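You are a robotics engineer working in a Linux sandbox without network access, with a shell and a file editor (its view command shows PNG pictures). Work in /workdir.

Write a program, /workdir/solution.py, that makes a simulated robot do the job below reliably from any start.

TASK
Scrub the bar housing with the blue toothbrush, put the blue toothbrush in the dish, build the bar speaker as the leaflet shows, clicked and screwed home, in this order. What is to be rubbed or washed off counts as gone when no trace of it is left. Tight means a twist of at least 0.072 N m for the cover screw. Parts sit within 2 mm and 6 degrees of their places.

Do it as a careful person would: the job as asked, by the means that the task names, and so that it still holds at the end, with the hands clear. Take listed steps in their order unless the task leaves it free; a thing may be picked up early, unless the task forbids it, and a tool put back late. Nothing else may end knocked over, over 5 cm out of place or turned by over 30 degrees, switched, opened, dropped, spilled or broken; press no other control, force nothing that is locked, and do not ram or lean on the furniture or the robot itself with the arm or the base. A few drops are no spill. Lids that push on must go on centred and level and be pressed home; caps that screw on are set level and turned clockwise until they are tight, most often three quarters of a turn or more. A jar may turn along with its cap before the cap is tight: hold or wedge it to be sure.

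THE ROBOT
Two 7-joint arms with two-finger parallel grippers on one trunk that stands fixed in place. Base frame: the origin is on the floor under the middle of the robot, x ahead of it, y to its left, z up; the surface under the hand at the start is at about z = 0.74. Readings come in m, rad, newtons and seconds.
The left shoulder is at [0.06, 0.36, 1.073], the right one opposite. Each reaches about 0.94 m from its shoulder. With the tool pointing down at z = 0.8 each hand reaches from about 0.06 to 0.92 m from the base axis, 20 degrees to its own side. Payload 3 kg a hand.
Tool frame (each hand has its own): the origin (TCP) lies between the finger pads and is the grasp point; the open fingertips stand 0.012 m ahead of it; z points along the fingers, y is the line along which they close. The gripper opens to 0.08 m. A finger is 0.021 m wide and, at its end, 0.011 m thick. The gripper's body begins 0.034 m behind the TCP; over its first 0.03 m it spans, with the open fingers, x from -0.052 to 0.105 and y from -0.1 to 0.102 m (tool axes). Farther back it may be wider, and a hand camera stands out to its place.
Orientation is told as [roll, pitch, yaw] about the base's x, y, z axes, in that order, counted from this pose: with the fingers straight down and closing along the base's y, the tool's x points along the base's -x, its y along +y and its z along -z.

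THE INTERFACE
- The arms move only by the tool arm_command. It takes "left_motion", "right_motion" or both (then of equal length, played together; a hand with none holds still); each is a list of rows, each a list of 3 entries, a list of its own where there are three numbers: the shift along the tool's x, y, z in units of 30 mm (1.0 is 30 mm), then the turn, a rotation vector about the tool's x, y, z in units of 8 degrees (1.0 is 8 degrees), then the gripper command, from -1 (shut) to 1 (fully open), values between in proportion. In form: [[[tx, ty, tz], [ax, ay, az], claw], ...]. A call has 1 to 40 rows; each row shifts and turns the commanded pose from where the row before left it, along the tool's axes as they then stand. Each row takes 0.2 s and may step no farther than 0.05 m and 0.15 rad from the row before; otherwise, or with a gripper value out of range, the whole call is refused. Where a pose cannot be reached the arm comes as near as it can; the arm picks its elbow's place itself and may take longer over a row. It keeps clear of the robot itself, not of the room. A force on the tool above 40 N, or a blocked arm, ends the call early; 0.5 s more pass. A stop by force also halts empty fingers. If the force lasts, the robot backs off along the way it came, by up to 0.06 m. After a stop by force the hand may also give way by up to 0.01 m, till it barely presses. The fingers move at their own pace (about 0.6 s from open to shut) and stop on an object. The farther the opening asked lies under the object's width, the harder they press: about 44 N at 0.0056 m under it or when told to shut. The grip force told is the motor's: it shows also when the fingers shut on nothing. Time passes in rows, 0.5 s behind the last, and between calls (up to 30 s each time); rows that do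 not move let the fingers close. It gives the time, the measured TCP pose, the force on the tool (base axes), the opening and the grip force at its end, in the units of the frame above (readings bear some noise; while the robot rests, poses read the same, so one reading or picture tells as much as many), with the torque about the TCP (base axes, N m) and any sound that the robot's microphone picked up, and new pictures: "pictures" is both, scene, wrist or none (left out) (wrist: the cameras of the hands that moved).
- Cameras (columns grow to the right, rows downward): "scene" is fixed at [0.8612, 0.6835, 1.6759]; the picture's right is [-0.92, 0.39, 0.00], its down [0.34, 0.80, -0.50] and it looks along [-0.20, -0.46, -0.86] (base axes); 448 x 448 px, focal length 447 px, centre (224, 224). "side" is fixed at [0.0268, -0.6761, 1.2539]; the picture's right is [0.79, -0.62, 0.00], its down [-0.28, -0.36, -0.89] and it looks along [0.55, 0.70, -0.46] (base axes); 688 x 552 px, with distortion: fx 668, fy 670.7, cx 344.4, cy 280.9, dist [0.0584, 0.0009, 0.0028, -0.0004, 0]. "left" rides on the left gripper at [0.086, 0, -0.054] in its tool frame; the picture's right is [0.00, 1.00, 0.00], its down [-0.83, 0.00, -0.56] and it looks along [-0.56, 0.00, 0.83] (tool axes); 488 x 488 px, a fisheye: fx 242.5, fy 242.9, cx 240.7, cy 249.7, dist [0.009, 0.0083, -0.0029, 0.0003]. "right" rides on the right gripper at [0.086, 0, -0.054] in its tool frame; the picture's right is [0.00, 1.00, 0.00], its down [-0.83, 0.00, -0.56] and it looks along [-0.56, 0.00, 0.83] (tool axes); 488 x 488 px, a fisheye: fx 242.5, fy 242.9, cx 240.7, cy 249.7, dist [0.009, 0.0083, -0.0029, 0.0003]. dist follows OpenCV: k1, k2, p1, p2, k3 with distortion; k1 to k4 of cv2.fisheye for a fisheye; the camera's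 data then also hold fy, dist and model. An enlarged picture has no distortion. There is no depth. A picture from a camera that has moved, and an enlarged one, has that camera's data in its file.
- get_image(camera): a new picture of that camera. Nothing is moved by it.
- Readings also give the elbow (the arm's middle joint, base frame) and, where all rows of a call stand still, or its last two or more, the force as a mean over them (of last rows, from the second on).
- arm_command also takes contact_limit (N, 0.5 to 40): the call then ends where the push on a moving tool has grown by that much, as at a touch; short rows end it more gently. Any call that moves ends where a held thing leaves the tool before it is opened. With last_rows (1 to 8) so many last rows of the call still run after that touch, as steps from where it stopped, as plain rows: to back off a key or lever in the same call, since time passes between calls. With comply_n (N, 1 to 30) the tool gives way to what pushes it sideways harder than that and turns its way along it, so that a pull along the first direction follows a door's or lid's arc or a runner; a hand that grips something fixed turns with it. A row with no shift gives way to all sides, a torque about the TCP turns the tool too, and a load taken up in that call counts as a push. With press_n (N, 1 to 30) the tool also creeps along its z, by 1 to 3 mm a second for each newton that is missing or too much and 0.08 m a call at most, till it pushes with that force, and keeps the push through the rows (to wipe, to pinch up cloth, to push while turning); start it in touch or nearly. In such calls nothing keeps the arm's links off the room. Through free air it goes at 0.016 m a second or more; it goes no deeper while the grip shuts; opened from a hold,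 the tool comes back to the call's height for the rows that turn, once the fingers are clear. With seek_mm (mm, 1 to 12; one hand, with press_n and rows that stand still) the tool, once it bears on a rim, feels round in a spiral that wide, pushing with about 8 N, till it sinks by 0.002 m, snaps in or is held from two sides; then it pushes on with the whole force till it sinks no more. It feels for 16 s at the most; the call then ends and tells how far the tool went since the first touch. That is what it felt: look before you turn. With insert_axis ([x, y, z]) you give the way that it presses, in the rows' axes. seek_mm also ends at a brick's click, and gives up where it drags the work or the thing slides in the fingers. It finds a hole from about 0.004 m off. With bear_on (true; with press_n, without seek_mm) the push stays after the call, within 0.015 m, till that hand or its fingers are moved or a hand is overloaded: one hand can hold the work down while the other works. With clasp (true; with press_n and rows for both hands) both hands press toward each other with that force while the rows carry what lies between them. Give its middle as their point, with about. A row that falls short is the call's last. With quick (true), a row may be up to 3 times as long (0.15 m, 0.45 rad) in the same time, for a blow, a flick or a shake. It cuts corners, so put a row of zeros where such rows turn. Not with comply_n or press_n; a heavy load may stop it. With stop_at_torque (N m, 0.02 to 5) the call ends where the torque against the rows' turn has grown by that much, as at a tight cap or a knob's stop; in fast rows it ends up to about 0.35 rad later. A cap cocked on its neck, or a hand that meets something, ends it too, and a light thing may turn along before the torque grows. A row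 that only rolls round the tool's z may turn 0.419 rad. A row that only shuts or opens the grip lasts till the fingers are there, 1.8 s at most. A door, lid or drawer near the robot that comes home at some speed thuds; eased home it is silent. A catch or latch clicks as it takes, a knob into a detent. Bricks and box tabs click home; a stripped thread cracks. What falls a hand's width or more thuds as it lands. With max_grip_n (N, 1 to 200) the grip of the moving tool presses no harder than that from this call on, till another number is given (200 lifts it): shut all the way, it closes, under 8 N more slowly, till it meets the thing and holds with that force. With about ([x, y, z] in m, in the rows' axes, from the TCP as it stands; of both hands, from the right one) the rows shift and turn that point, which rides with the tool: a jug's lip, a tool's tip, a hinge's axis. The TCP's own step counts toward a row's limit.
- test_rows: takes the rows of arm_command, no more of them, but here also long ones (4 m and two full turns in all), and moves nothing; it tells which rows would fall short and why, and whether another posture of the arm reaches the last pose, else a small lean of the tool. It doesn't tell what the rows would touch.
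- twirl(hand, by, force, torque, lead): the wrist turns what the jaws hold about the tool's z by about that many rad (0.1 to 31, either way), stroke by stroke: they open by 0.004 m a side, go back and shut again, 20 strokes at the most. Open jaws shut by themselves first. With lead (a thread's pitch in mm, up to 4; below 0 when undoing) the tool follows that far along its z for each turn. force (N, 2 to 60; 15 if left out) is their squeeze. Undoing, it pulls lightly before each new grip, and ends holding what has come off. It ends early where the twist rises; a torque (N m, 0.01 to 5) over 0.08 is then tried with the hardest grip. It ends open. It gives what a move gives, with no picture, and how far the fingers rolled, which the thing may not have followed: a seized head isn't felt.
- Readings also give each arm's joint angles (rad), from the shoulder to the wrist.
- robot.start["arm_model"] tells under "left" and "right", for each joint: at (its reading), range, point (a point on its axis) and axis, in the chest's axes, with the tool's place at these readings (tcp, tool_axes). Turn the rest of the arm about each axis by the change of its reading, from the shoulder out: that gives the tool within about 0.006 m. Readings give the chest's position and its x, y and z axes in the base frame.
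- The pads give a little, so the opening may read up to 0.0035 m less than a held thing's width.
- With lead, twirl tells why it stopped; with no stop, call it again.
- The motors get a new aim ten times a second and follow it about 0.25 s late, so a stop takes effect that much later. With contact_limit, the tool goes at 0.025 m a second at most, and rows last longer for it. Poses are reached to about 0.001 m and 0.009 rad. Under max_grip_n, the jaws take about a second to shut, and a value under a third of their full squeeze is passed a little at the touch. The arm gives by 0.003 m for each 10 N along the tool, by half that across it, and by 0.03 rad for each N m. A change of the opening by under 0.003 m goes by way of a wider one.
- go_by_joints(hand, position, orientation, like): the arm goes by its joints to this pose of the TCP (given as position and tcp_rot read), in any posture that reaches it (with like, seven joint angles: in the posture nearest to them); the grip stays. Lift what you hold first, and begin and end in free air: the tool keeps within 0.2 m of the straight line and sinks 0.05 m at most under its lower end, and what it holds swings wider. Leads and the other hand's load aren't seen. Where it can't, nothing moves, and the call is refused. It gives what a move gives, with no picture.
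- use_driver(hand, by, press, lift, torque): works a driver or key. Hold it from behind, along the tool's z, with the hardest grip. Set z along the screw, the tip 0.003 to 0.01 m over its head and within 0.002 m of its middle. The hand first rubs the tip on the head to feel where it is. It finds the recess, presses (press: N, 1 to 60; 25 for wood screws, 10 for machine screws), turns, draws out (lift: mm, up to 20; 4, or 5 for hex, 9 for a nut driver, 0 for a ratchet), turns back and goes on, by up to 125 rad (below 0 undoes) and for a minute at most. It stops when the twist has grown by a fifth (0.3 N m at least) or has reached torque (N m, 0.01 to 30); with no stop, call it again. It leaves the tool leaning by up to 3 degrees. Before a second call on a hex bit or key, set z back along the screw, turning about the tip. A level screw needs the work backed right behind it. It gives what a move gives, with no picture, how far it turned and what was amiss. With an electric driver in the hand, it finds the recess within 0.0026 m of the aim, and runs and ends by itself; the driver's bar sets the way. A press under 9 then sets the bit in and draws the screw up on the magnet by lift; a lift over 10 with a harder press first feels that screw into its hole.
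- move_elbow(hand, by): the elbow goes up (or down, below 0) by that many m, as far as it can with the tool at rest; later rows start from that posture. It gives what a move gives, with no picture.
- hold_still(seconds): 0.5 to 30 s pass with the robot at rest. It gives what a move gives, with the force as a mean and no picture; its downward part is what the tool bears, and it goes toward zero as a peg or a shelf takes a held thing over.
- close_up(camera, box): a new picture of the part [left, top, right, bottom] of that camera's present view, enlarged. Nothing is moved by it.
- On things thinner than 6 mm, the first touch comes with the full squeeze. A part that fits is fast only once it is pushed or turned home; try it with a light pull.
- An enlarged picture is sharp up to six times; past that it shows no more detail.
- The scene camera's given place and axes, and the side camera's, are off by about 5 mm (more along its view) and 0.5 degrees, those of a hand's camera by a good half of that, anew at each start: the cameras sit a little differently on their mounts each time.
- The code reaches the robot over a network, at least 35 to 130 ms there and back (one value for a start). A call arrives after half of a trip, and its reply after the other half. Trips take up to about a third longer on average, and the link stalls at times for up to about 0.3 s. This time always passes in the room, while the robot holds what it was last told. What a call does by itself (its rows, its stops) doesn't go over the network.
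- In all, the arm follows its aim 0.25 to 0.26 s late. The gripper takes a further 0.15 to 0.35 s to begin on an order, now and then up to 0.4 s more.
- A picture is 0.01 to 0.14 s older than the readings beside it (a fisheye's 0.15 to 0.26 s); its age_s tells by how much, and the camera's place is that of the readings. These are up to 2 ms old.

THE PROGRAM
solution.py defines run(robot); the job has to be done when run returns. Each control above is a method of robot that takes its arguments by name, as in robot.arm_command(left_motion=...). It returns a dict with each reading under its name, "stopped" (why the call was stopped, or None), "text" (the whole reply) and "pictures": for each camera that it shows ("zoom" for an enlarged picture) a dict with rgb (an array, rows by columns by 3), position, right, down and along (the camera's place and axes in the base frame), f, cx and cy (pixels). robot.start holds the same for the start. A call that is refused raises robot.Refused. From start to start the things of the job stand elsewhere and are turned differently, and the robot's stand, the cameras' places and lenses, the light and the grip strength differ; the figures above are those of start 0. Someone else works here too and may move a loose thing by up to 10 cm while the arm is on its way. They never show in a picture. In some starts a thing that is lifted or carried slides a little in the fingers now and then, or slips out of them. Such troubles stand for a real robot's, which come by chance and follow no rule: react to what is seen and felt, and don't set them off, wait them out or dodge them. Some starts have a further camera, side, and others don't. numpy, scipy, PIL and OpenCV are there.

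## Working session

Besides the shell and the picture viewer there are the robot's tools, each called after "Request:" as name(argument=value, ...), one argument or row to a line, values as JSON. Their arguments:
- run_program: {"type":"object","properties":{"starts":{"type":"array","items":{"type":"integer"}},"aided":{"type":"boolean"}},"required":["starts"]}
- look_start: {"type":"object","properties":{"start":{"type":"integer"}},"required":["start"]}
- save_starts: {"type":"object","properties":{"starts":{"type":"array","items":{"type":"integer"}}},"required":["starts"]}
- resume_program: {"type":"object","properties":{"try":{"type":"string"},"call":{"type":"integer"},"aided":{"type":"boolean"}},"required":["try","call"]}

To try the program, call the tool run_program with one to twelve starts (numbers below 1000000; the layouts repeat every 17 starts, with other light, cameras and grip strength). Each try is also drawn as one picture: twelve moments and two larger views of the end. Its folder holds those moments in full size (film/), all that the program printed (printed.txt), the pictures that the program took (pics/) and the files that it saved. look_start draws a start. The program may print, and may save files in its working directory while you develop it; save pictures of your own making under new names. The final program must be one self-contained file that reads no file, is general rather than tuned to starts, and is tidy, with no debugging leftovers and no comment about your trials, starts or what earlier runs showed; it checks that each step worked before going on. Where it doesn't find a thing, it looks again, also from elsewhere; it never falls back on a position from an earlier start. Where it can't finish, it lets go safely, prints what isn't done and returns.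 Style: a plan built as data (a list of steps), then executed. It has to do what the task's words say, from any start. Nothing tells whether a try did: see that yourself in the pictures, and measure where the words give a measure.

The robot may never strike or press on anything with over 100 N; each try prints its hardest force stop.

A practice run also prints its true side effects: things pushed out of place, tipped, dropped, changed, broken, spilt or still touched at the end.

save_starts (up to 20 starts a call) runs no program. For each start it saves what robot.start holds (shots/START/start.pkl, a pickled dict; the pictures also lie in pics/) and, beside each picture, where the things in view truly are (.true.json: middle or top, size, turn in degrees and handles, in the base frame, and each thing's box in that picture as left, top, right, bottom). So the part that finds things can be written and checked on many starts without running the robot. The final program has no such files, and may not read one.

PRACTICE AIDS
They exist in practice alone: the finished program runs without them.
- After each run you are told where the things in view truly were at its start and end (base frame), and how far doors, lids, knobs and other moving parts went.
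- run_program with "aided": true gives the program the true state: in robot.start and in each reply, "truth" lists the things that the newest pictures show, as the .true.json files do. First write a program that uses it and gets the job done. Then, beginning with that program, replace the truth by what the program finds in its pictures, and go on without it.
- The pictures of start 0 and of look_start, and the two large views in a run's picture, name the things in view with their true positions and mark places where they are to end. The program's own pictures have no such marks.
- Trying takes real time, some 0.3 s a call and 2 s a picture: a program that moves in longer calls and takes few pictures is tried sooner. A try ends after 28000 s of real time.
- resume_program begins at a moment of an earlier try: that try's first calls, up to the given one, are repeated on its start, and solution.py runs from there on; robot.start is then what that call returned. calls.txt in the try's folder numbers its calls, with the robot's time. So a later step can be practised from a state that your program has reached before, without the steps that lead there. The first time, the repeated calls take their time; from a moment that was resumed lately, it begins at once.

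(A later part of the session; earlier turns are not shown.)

```bash
cd /workdir && wc -l src/*.py && cat dev/go dev/build.sh
```

```text
  179 src/1_geometry.py
  197 src/2_things.py
   53 src/3_relief.py
  388 src/4_vision.py
  180 src/5_arms.py
  125 src/6_plans.py
  277 src/7_bench.py
  219 src/8_job.py
 1618 total
#!/bin/bash
# go "wrap.run arguments": writes the dev stub ; go RUN STEP "more args": resume stub, prints try and call
bash /workdir/dev/build.sh
if [ $# -ge 2 ]; then d=$(ls -d /workdir/runs/$1*); f=$d/s$(printf %02d $2).pkl; a="state='$f',$3"
python3 -c "
import sys; sys.path.insert(0,'/workdir/dev'); import wrap,pickle; print('$(basename $d)','call',pickle.load(open('$f','rb'))[2])"
else a="$1"; python3 -c "import sys; sys.path.insert(0,'/workdir/dev'); import wrap"; fi
printf "import sys; sys.path.insert(0,'/workdir/dev')\nimport wrap\ndef run(robot): wrap.run(robot,$a)\n" > /workdir/solution.py
#!/bin/bash
# joins the source parts into dev/main.py
cd /workdir/src; python3 - <<'P'
import glob
open('/workdir/dev/main.py','w').write('\n\n'.join(open(f).read() for f in sorted(glob.glob('[0-9]_*.py'))))
P
```

```bash
cd /workdir && cat src/1_geometry.py src/2_things.py
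```

```text
"""Scrub the bar housing, put the toothbrush in the dish, and build the bar speaker.

Every thing has a model made of convex solids. The models serve to find the things in the pictures of the hand
cameras, to measure their poses by their edges, and to keep the hands clear of them. The job is the list PLAN.
Lengths are in mm, angles in degrees and forces in N; poses are 4 x 4 matrices in the base frame.
"""
from dataclasses import dataclass, field, replace
from functools import cache, cached_property
from itertools import combinations, product

import cv2
import numpy as np
from numpy.linalg import inv, norm
from scipy.spatial import ConvexHull
from scipy.spatial.transform import Rotation

TABLE = 740.0
UP = np.array([0.0, 0.0, 1.0])
CREASE = 40  # a sharper bend between two faces shows as a line


# ---------------------------------------------------------------------------------------------------------------------
# Geometry

def frame(position=(0, 0, 0), axes=np.eye(3)):
    result = np.eye(4)
    result[:3, :3], result[:3, 3] = axes, position
    return result


def pose(x=0, y=0, z=0, roll=0, pitch=0, yaw=0):
    return frame((x, y, z), Rotation.from_euler("xyz", [roll, pitch, yaw], degrees=True).as_matrix())


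def carried(by, points):
    """Points of the frame `by`, told in its parent frame; `by` may be a stack of frames."""
    by = np.asarray(by)
    moved = np.asarray(points) @ np.swapaxes(by[..., :3, :3], -1, -2)
    return moved + (by[:3, 3] if by.ndim == 2 else by[..., None, :3, 3])


def nudged(start, change):
    """A pose shifted by change[:3] and turned about its own origin by the rotation vector change[3:]."""
    change = np.array(change, float)
    result = np.tile(start, change.shape[:-1] + (1, 1))
    result[..., :3, :3] = Rotation.from_rotvec(change[..., 3:], degrees=True).as_matrix() @ start[:3, :3]
    result[..., :3, 3] += change[..., :3]
    return result


def change_between(start, end):
    turn = Rotation.from_matrix(end[:3, :3] @ start[:3, :3].T).as_rotvec(degrees=True)
    return np.r_[end[:3, 3] - start[:3, 3], turn]


def raised(start, height):
    return frame(UP * height) @ start


def unit(vectors):
    return vectors / np.maximum(norm(vectors, axis=-1, keepdims=True), 1e-9)


def angle_between(a, b):
    return np.degrees(np.arccos(np.clip((unit(a) * unit(b)).sum(-1), -1, 1)))


def lots(count, columns=1):
    """Evenly spread numbers between 0 and 1."""
    return np.arange(count)[:, None] * np.sqrt([2, 3, 5, 7, 11, 13][:columns]) % 1


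class Solid:
    """A convex body of one colour: the hull of some points. An unlined one shows no creases."""

    def __init__(self, points, colour=None, lined=True):
        hull = ConvexHull(np.array(points, float))
        self.colour, self.lined = colour, lined
        self.corners = hull.points[hull.vertices]
        self.triangles, self.normals = hull.points[hull.simplices], hull.equations[:, :3]
        self.planes, face = np.unique(hull.equations.round(5) + 0.0, axis=0, return_inverse=True)
        self.edges = np.array([[*np.delete(self.triangles[i], k, axis=0), self.normals[i], self.normals[j]]
                               for i, neighbours in enumerate(hull.neighbors) for k, j in enumerate(neighbours)
                               if j > i and face[i] != face[j]])
        self.edges = self.edges[lined | (angle_between(self.edges[:, 2], self.edges[:, 3]) < CREASE)]


def circle(radius, z, at=(0, 0), span=(0, 360)):
    steps = max(2, round((span[1] - span[0]) / (10 if radius > 12 else 20)))
    angles = np.radians(np.linspace(*span, steps + 1))
    radius = radius * (1 + (angles[1] - angles[0]) ** 2 / 10)
    return np.c_[at[0] + radius * np.cos(angles), at[1] + radius * np.sin(angles), np.full(steps + 1, z)]


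def oblong(half, z, at=(0, 0), corner=0):
    """The closed outline of a level rectangle, with rounded corners if `corner` gives their radius."""
    signs = [(1, 1), (-1, 1), (-1, -1), (1, -1)]
    centres = [np.add(at, np.multiply(sign, np.subtract(half, corner))) for sign in signs]
    points = np.vstack([circle(corner, z, centre, (90 * k, 90 * k + 90)) if corner else [[*centre, z]]
                        for k, centre in enumerate(centres)])
    return np.vstack([points, points[:1]])


def drum(radius, heights, colour, at=(0, 0), top_radius=None, lined=True):
    return Solid(np.vstack([circle(radius, heights[0], at), circle(top_radius or radius, heights[1], at)]),
                 colour, lined)


def block(half, heights, colour, at=(0, 0), corner=0, lined=True):
    return Solid(np.vstack([oblong(half, z, at, corner) for z in heights]), colour, lined)


def pillow(half, heights, rounding, colour):
    """A block with all its edges rounded."""
    return Solid(np.vstack([oblong(np.subtract(half, rounding * (1 - np.cos(angle))), z, corner=rounding * np.cos(angle))
                            for angle in np.radians([0, 28, 56, 84]) for sag in [rounding * (1 - np.sin(angle))]
                            for z in (heights[0] + sag, heights[1] - sag)]), colour)


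def line(points, facing=UP):
    """A line drawn on a surface."""
    return np.array([[a, b, facing, facing] for a, b in zip(points[:-1], points[1:])], float)


class Shape:
    """Solids and lines in one frame, with sample points along their edges and on their skin."""

    def __init__(self, *pieces):
        self.solids = [piece for piece in pieces if isinstance(piece, Solid)]
        self.lines = [piece for piece in pieces if not isinstance(piece, Solid)]
        self.corners = np.vstack([solid.corners for solid in self.solids])
        self.middle = (self.corners.min(0) + self.corners.max(0)) / 2
        self.radius = norm(self.corners - self.middle, axis=1).max()
        self.planes = np.vstack([solid.planes for solid in self.solids])
        self.firsts = np.cumsum([0] + [len(solid.planes) for solid in self.solids[:-1]])

    @cached_property
    def edges(self):
        """Per sample: point, direction, the normals of both sides, length, whether it is a crease, and a lot."""
        edges = np.vstack([solid.edges for solid in self.solids] + self.lines)
        lengths = norm(edges[:, 1] - edges[:, 0], axis=1)
        counts = np.ceil(lengths / 1.2).astype(int)
        share = np.concatenate([(np.arange(count) + 0.5) / count for count in counts if count])
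        start, end, left, right = np.repeat(edges, counts, axis=0).transpose(1, 0, 2)
        bend = angle_between(left, right)
        return (start + (end - start) * share[:, None], unit(end - start), left, right,
                np.repeat(lengths / np.maximum(counts, 1), counts), (bend > CREASE) | (bend < 0.01),
                lots(len(share))[:, 0])

    @cached_property
    def skin(self):
        """Per sample: point, normal and the number of its solid."""
        triangles = np.vstack([solid.triangles for solid in self.solids])
        areas = np.cumsum(norm(np.cross(triangles[:, 1] - triangles[:, 0], triangles[:, 2] - triangles[:, 0]), axis=1))
        lot = lots(900, 3)
        chosen = np.searchsorted(areas, lot[:, 0] * areas[-1])
        weights = np.diff(np.sort(lot[:, 1:], axis=1), prepend=0, append=1)
        points = (triangles[chosen] * weights[..., None]).sum(1)
        normals = np.vstack([solid.normals for solid in self.solids])[chosen]
        owner = np.repeat(np.arange(len(self.solids)), [len(solid.triangles) for solid in self.solids])[chosen]
        bare = self.gap(points + 0.05 * normals) > 0
        return points[bare], normals[bare], owner[bare]

    def gap(self, points):
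        return np.maximum.reduceat(points @ self.planes[:, :3].T + self.planes[:, 3], self.firsts, axis=-1).min(-1)

    def hides(self, points, eye):
        """Which of the points the shape hides from the eye."""
        rays = eye - points
        along = np.clip(((self.middle - points) * rays).sum(1) / (rays * rays).sum(1), 0, 1)
        result = norm(points + rays * along[:, None] - self.middle, axis=1) < self.radius
        if result.any():
            here = (points[result] @ self.planes[:, :3].T + self.planes[:, 3] + 0.15).astype(np.float32)
            rise = (self.planes[:, :3] @ eye + self.planes[:, 3] + 0.15).astype(np.float32) - here
            crossing = -here / np.where(rise == 0, 1e-9, rise)
            enters = np.maximum.reduceat(np.where(rise < 0, crossing, 0), self.firsts, axis=1)
            leaves = np.minimum.reduceat(np.where(rise < 0, 1, crossing), self.firsts, axis=1)
            result[result] = (np.maximum(enters, 0) < np.minimum(leaves, 1)).any(1)
        return result
# ---------------------------------------------------------------------------------------------------------------------
# The things. Each stands upright on z = 0 of its frame, turned as it belongs in the housing, whose length is along y.

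# Ranges of red and blue against green and of brightness, as logarithms, with the mat's own taken off.
COLOURS = {
    "mat": [(-0.04, 0.05), (-0.04, 0.04), (-1.3, 0.5)],
    "tan": [(0.27, 0.44), (-0.54, -0.28), (-1.2, 0.3)],
    "dark": [(0.09, 0.25), (-0.16, -0.04), (-3.0, -0.55)],
    "grey": [(0.11, 0.18), (-0.12, -0.06), (-1.0, 0.05)],
    "white": [(0.10, 0.20), (-0.22, -0.09), (-0.4, 0.9)],
    "steel": [(0.07, 0.19), (-0.17, -0.04), (-1.0, 0.9)],
    "red": [(0.5, 1.7), (-0.35, 0.0), (-2.2, 0.2)],
    "green": [(-0.7, 0.0), (-0.66, -0.2), (-1.7, 0.2)],
    "purple": [(0.24, 0.7), (0.18, 0.8), (-1.5, 0.3)],
    "blue": [(-0.7, -0.03), (0.14, 0.8), (-1.7, 0.2)],
    "yellow": [(0.3, 0.5), (-1.5, -0.75), (-1.4, 0.2)],
}
SIGNS = (-1, 1)
QUARTERS = list(product(SIGNS, SIGNS))
STANDING = (pose(),)
LYING = pose(roll=90)
ALONG_X, ALONG_Y, ANY_YAW = (90, 270), (0, 180), tuple(range(0, 360, 15))


@dataclass(frozen=True)
class Grip:
    """How the pads take a thing from above: over which points, with which yaws, and how far down, best first."""
    tops: tuple
    width: float
    yaws: tuple
    bites: tuple
    tilts: tuple = (0, 10, -10, 20, -20, 30, -30, 38, -38, 45, -45, 51, -51)
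    force: float = 200


@dataclass(eq=False)
class Kind:
    name: str
    shape: Shape
    turns: int = 1  # how many times in a full turn about its z it is the same; 24 stands for round
    grip: Grip = None
    rests: tuple = STANDING  # the ways in which it may lie
    least: float = 0.3  # the quality that a fit must have
    swing: float = None  # the most that it is turned, if it always faces the robot


@dataclass(eq=False)
class Body:
    kind: Kind
    pose: np.ndarray
    views: tuple = ()  # the pictures that showed it where it now is

    @property
    def shape(self):
        return self.kind.shape

    @property
    def middle(self):
        return carried(self.pose, self.shape.middle)

    @property
    def corners(self):
        return carried(self.pose, self.shape.corners)

    def gap(self, points):
        return self.shape.gap(carried(inv(self.pose), points))

    def hides(self, points, eye):
        back = inv(self.pose)
        return self.shape.hides(carried(back, points), carried(back, eye))


SCREW_PLACES = [(38.5 * i, 181 * j) for i, j in QUARTERS]
BOARD_PINS = [(0, -29), (-19, 29), (19, 29)]
FLOOR, RIM = 12.5, 35.0


def housing_shape():
    pieces = [block((47.8, 199.7), (9, FLOOR), "dark", lined=False), line(oblong((45.4, 197.3), FLOOR)),
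              line(oblong((47.8, 199.7), RIM)), line(oblong((45.4, 197.3), RIM)),
              drum(20.7, (FLOOR, 19), "dark"), *(line(circle(radius, 19)) for radius in (18.7, 12.4, 10.5))]
    for side in SIGNS:
        pieces += [block((1.2, 199.7), (9, RIM), "dark", (46.6 * side, 0), lined=False),
                   block((47.8, 1.2), (9, RIM), "dark", (0, 198.5 * side), lined=False),
                   drum(7.5, (FLOOR, 22.5), "dark", (0, 181 * side), 6.7), line(circle(5.45, 22.5, (0, 181 * side))),
                   block((1.25, 12), (11, 21), "dark", (34.15 * side, 56))]
    for i, j in QUARTERS:
        post = (0, 118 * j + 36 * i)
        rib = [circle(radius, 24.4, span=(25, 65)) * (i, j, 1) for radius in (31.1, 33)]
        pieces += [drum(4.9, (11, 30.8), "dark", post), drum(2.45, (30.8, 39), "dark", post),
                   block((5.85, 1.25), (11, 21), "dark", (29.55 * i, 56 + 13.3 * j))]
        for seat in (np.array([0, 118 * side, 0]) for side in SIGNS):
            pieces += [Solid(np.vstack([*rib, *(arc * (1, 1, 0.5) for arc in rib)]) + seat, "dark", lined=False),
                       line(np.vstack([rib[0], rib[1][::-1], rib[0][:1]]) + seat)]
    for at in SCREW_PLACES:
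        pieces += [drum(5.45, (11, RIM), "dark", at), line(circle(2.65, RIM, at))]
    for at in BOARD_PINS:
        pieces += [drum(3.3, (11, 25.6), "dark", at), drum(1.55, (25.6, 31.2), "dark", at)]
    return Shape(*pieces)


def driver_shape():
    window = np.vstack([circle(25.6, 6.8, span=(-25, 25)), circle(19.6, 12.6, span=(-25, 25))[::-1]])
    windows = [carried(pose(yaw=yaw), window) for yaw in (0, 90, 180, 270)]
    return Shape(drum(29, (0, 3.1), "white"), drum(25.9, (3.1, 6.5), "steel"),
                 drum(25.5, (6.5, 12.5), "steel", top_radius=19.3, lined=False),
                 *(Solid(np.vstack([corners, corners - UP]), "dark") for corners in windows),
                 drum(18, (12.5, 15.7), "steel", lined=False), drum(18, (15.7, 22.8), "dark"),
                 drum(16.7, (22.8, 25.8), "white"), block((1.2, 9.5), (8, 17), "white", (23.3, 0)))


def brush_shape():
    """The brush lies along y with its head at -y and its bristles down; its axis is at z = 12."""
    profile = [(-62, 2.7, 2.3), (-42, 2.7, 2.4), (-20, 4.2, 3.5), (2, 6.4, 5.4), (16, 6.3, 5.4), (28, 5.6, 4.6),
               (58, 6.6, 5.6), (78, 6.3, 5.4), (88, 4.8, 4.0), (95.5, 1.5, 1.2)]
    rings = [circle(1, 0)[:, [0, 2, 1]] * (wide, 0, high) + (0, y, 12) for y, wide, high in profile]
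    head = [(side * x, y, z) for side in SIGNS for z in (9.6, 14.2)
            for x, y in [(2.7, -61), (6.2, -69), (6.2, -89.5), (3.7, -93.5)]]
    return Shape(*(Solid(np.vstack(pair), "blue" if k in (3, 6) else "white", lined=False)
                   for k, pair in enumerate(zip(rings, rings[1:]))),
                 Solid(head, "white"), block((5, 11.5), (0, 9.6), "steel", (0, -80)))


def electric_driver_shape():
    """The bit's tip is at z = 0."""
    arm = [(5.1, 1.15), (1.15, 1.15), (1.15, 5.1)]
    cross = [(i * x, j * y, 220) for i, j in [(1, 1), (-1, 1), (-1, -1), (1, -1)] for x, y in arm[::i * j]]
    panel = oblong((13.2, 36.6), 0, (0, 152.6))[:, [0, 2, 1]]
    return Shape(pillow((20.65, 20.65), (112, 220), 5, "blue"), line(cross + cross[:1]),
                 *(line(panel + (0, 20.7 * side, 0), (0, side, 0)) for side in SIGNS),
                 Solid(np.vstack([circle(14.2, 112), circle(14.2, 93), circle(7, 86)]), "dark", lined=False),
                 Solid(np.vstack([circle(3.3, 86), circle(3.3, 7), circle(0.8, 0)]), lined=False),
                 block((9, 4), (98.2, 106.2), "red", (-22, 0)))


HOUSING = Kind("housing", housing_shape(), least=0.2)
NEST = Kind("nest", Shape(
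    block((67.8, 221.8), (0, 7.2), "tan"), *(block((8, 149.7), (7.2, 21.4), "tan", (57.7 * side, 0)) for side in SIGNS),
    *(block((29.7, 9), (7.2, 21.4), "tan", (0, 210.9 * side)) for side in SIGNS)))
FULL_NEST = Kind("housing in its nest", Shape(
    *NEST.shape.solids, block((47.8, 199.7), (7.2, RIM), "dark", lined=False), line(oblong((47.8, 199.7), RIM))), 2)
BATTERY = Kind("battery", Shape(pillow((31.8, 11), (0, 18), 3, "purple")), 2,
               Grip([(x, 0, 15) for x in (0, 16, -16, 22, -22)], 22, ALONG_Y, (8, 6, 4)))
GASKET = Kind("gasket", Shape(
    *(Solid(np.vstack([circle(radius, z, span=(start, start + 20)) for radius in (23.9, 29) for z in (0, 5)]), "grey",
            lined=False) for start in range(0, 360, 20)),
    *(line(circle(radius, z)) for radius in (23.5, 29) for z in (0, 5))), 24, Grip([(0, 0, 5)], 58, ANY_YAW, (4.2,)))
DRIVER = Kind("driver", driver_shape(), 1, Grip([(0, 0, 22.8)], 36, ANY_YAW, (8, 6)))
BOARD = Kind("main board", Shape(
    block((25, 35), (0, 1.6), "green"), block((8, 9.75), (1.6, 14.8), "steel", (-9.1, 10)),
    block((5.1, 9.55), (1.6, 9), "white", (11, -8)), line(oblong((2.05, 6.6), 9, (11, -8))),
    *(line(circle(radius, 1.6, at)) for at in BOARD_PINS for radius in (2, 3.15))), 1,
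    Grip([(-9.1, 13, 14.8), (-9.1, 10, 14.8)], 16, ALONG_X, (9, 6.5, 4.5)))
PLUG = Kind("blue plug", Shape(block((5.95, 10.95), (6, 19.4), "blue"), block((1.8, 6), (0, 6), None),
                               block((3.9, 7), (19.4, 19.6), None)), 2, Grip([(0, 0, 19.4)], 22, ALONG_Y, (10, 7)))
CLAMP = Kind("clamp", Shape(block((7.9, 43), (13.8, 21.8), "white"),
                            *(drum(6.1, (0, 13.8), "steel", (0, 36 * side)) for side in SIGNS)), 2,
             Grip([(0, y, 21.8) for y in (0, 15, -15)], 16, ALONG_X, (7, 5)))
TUBE = Kind("bass tube", Shape(drum(11.45, (0, 31), "red"), line(circle(9.5, 31))), 24,
            Grip([(0, 0, 31)], 23, ANY_YAW, (12, 8)))
COVER = Kind("cover", Shape(
    block((47.9, 200), (4.3, 6.7), "dark"), block((27.85, 200), (6.7, 27.3), "dark"),
    block((15, 30), (27.3, 27.4), "white"), block((45, 197), (0, 4.3), None, lined=False),
    *(line(circle(3.4, 6.7, at)) for at in SCREW_PLACES), *(line(circle(4.4, 27.3, (0, 181 * side))) for side in SIGNS),
    *(line(oblong((17, 1.28), 27.3, (0, side * y))) for side in SIGNS for y in range(75, 146, 7))), 2,
    Grip([(0, 0, 27.3)], 55.7, ALONG_X, (15, 11)))
FOOT = Kind("rubber foot", Shape(
    Solid(np.vstack([circle(9, 5.2), circle(9, 13.4), circle(8.6, 14.5), circle(7.6, 15)]), "grey"),
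    drum(3.5, (0, 5.2), None)), 24, Grip([(0, 0, 14.5)], 18, ANY_YAW, (7.5, 5.5, 3.5)),
    rests=(pose(), LYING, pose(roll=45)))
SCREW = Kind("screw", Shape(Solid(np.vstack([circle(4.45, 9.7), circle(4.45, 12.7), circle(3.6, 13.8)]), "steel"),
                            drum(2.45, (0, 9.7), "steel"), line(circle(2.9, 13.8))), 24,
             Grip([(0, 0, 13.8)], 9, ANY_YAW, (5, 3.8), force=20), rests=(pose(), pose(roll=79)))
BRUSH = Kind("toothbrush", brush_shape(), 1, Grip([(0, 22, 16)], 12.5, (270,), (13.5, 10), tilts=(-20, -12, -4)))
DISH = Kind("dish", Shape(
    block((32, 117), (0, 4), "white", corner=11, lined=False), line(oblong((35, 120), 16, corner=14)),
    *(block((2, 110), (0, 16), "white", (33 * side, 0), lined=False) for side in SIGNS),
    *(block((28, 2), (0, 16), "white", (0, 118 * side), lined=False) for side in SIGNS)), 2)
ELECTRIC_DRIVER = Kind("electric driver", electric_driver_shape(), 1,
                       Grip([(0, 0, 215)], 41.3, ALONG_Y, (28,), tilts=(0,)))
TOOL_BLOCK = Kind("tool block", Shape(block((35, 95), (0, 70), "tan"),
                                      *(line(circle(4.8, 70, (0, 42 * side))) for side in SIGNS)), 2, least=0.18)
HAND_DRIVER = Kind("hand driver", Shape(Solid(np.vstack([circle(11, 84), circle(16, 175), circle(11, 191)]), "yellow"),
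                                        drum(3.3, (0, 84), None)), 24)
LEAFLET = Kind("leaflet", Shape(Solid([(x, 210 * side, z) for side in SIGNS
                                       for x, z in [(0, 0), (150, 287), (150, 286), (0.5, 0)]], "white")), least=0.2, swing=25)

PALM = Kind("palm", Shape(block((22, 103), (-112, -34), None), block((12, 16), (-80, -42), None, at=(-39, 0))))
FINGER = Kind("finger", Shape(
    block((9, 6), (-5.5, 12), None, at=(0, 6)),
    Solid([(x, y, z) for x in (-10.5, 10.5) for y, z in [(0, -5.5), (13, -5.5), (25, -21), (25, -34), (4, -34)]])))
MOUNT = frame((86, 0, -54), np.array([[0, 1, 0], [-0.8268, 0, -0.5625], [-0.5625, 0, 0.8268]]).T)
MOUNT_SPREAD = (2, 2, 2, 0.3, 0.3, 0.3)


def hand_bodies(tool, opening):
    return [Body(PALM, tool), *(Body(FINGER, tool @ pose(yaw=yaw) @ pose(y=opening / 2)) for yaw in (0, 180))]
```

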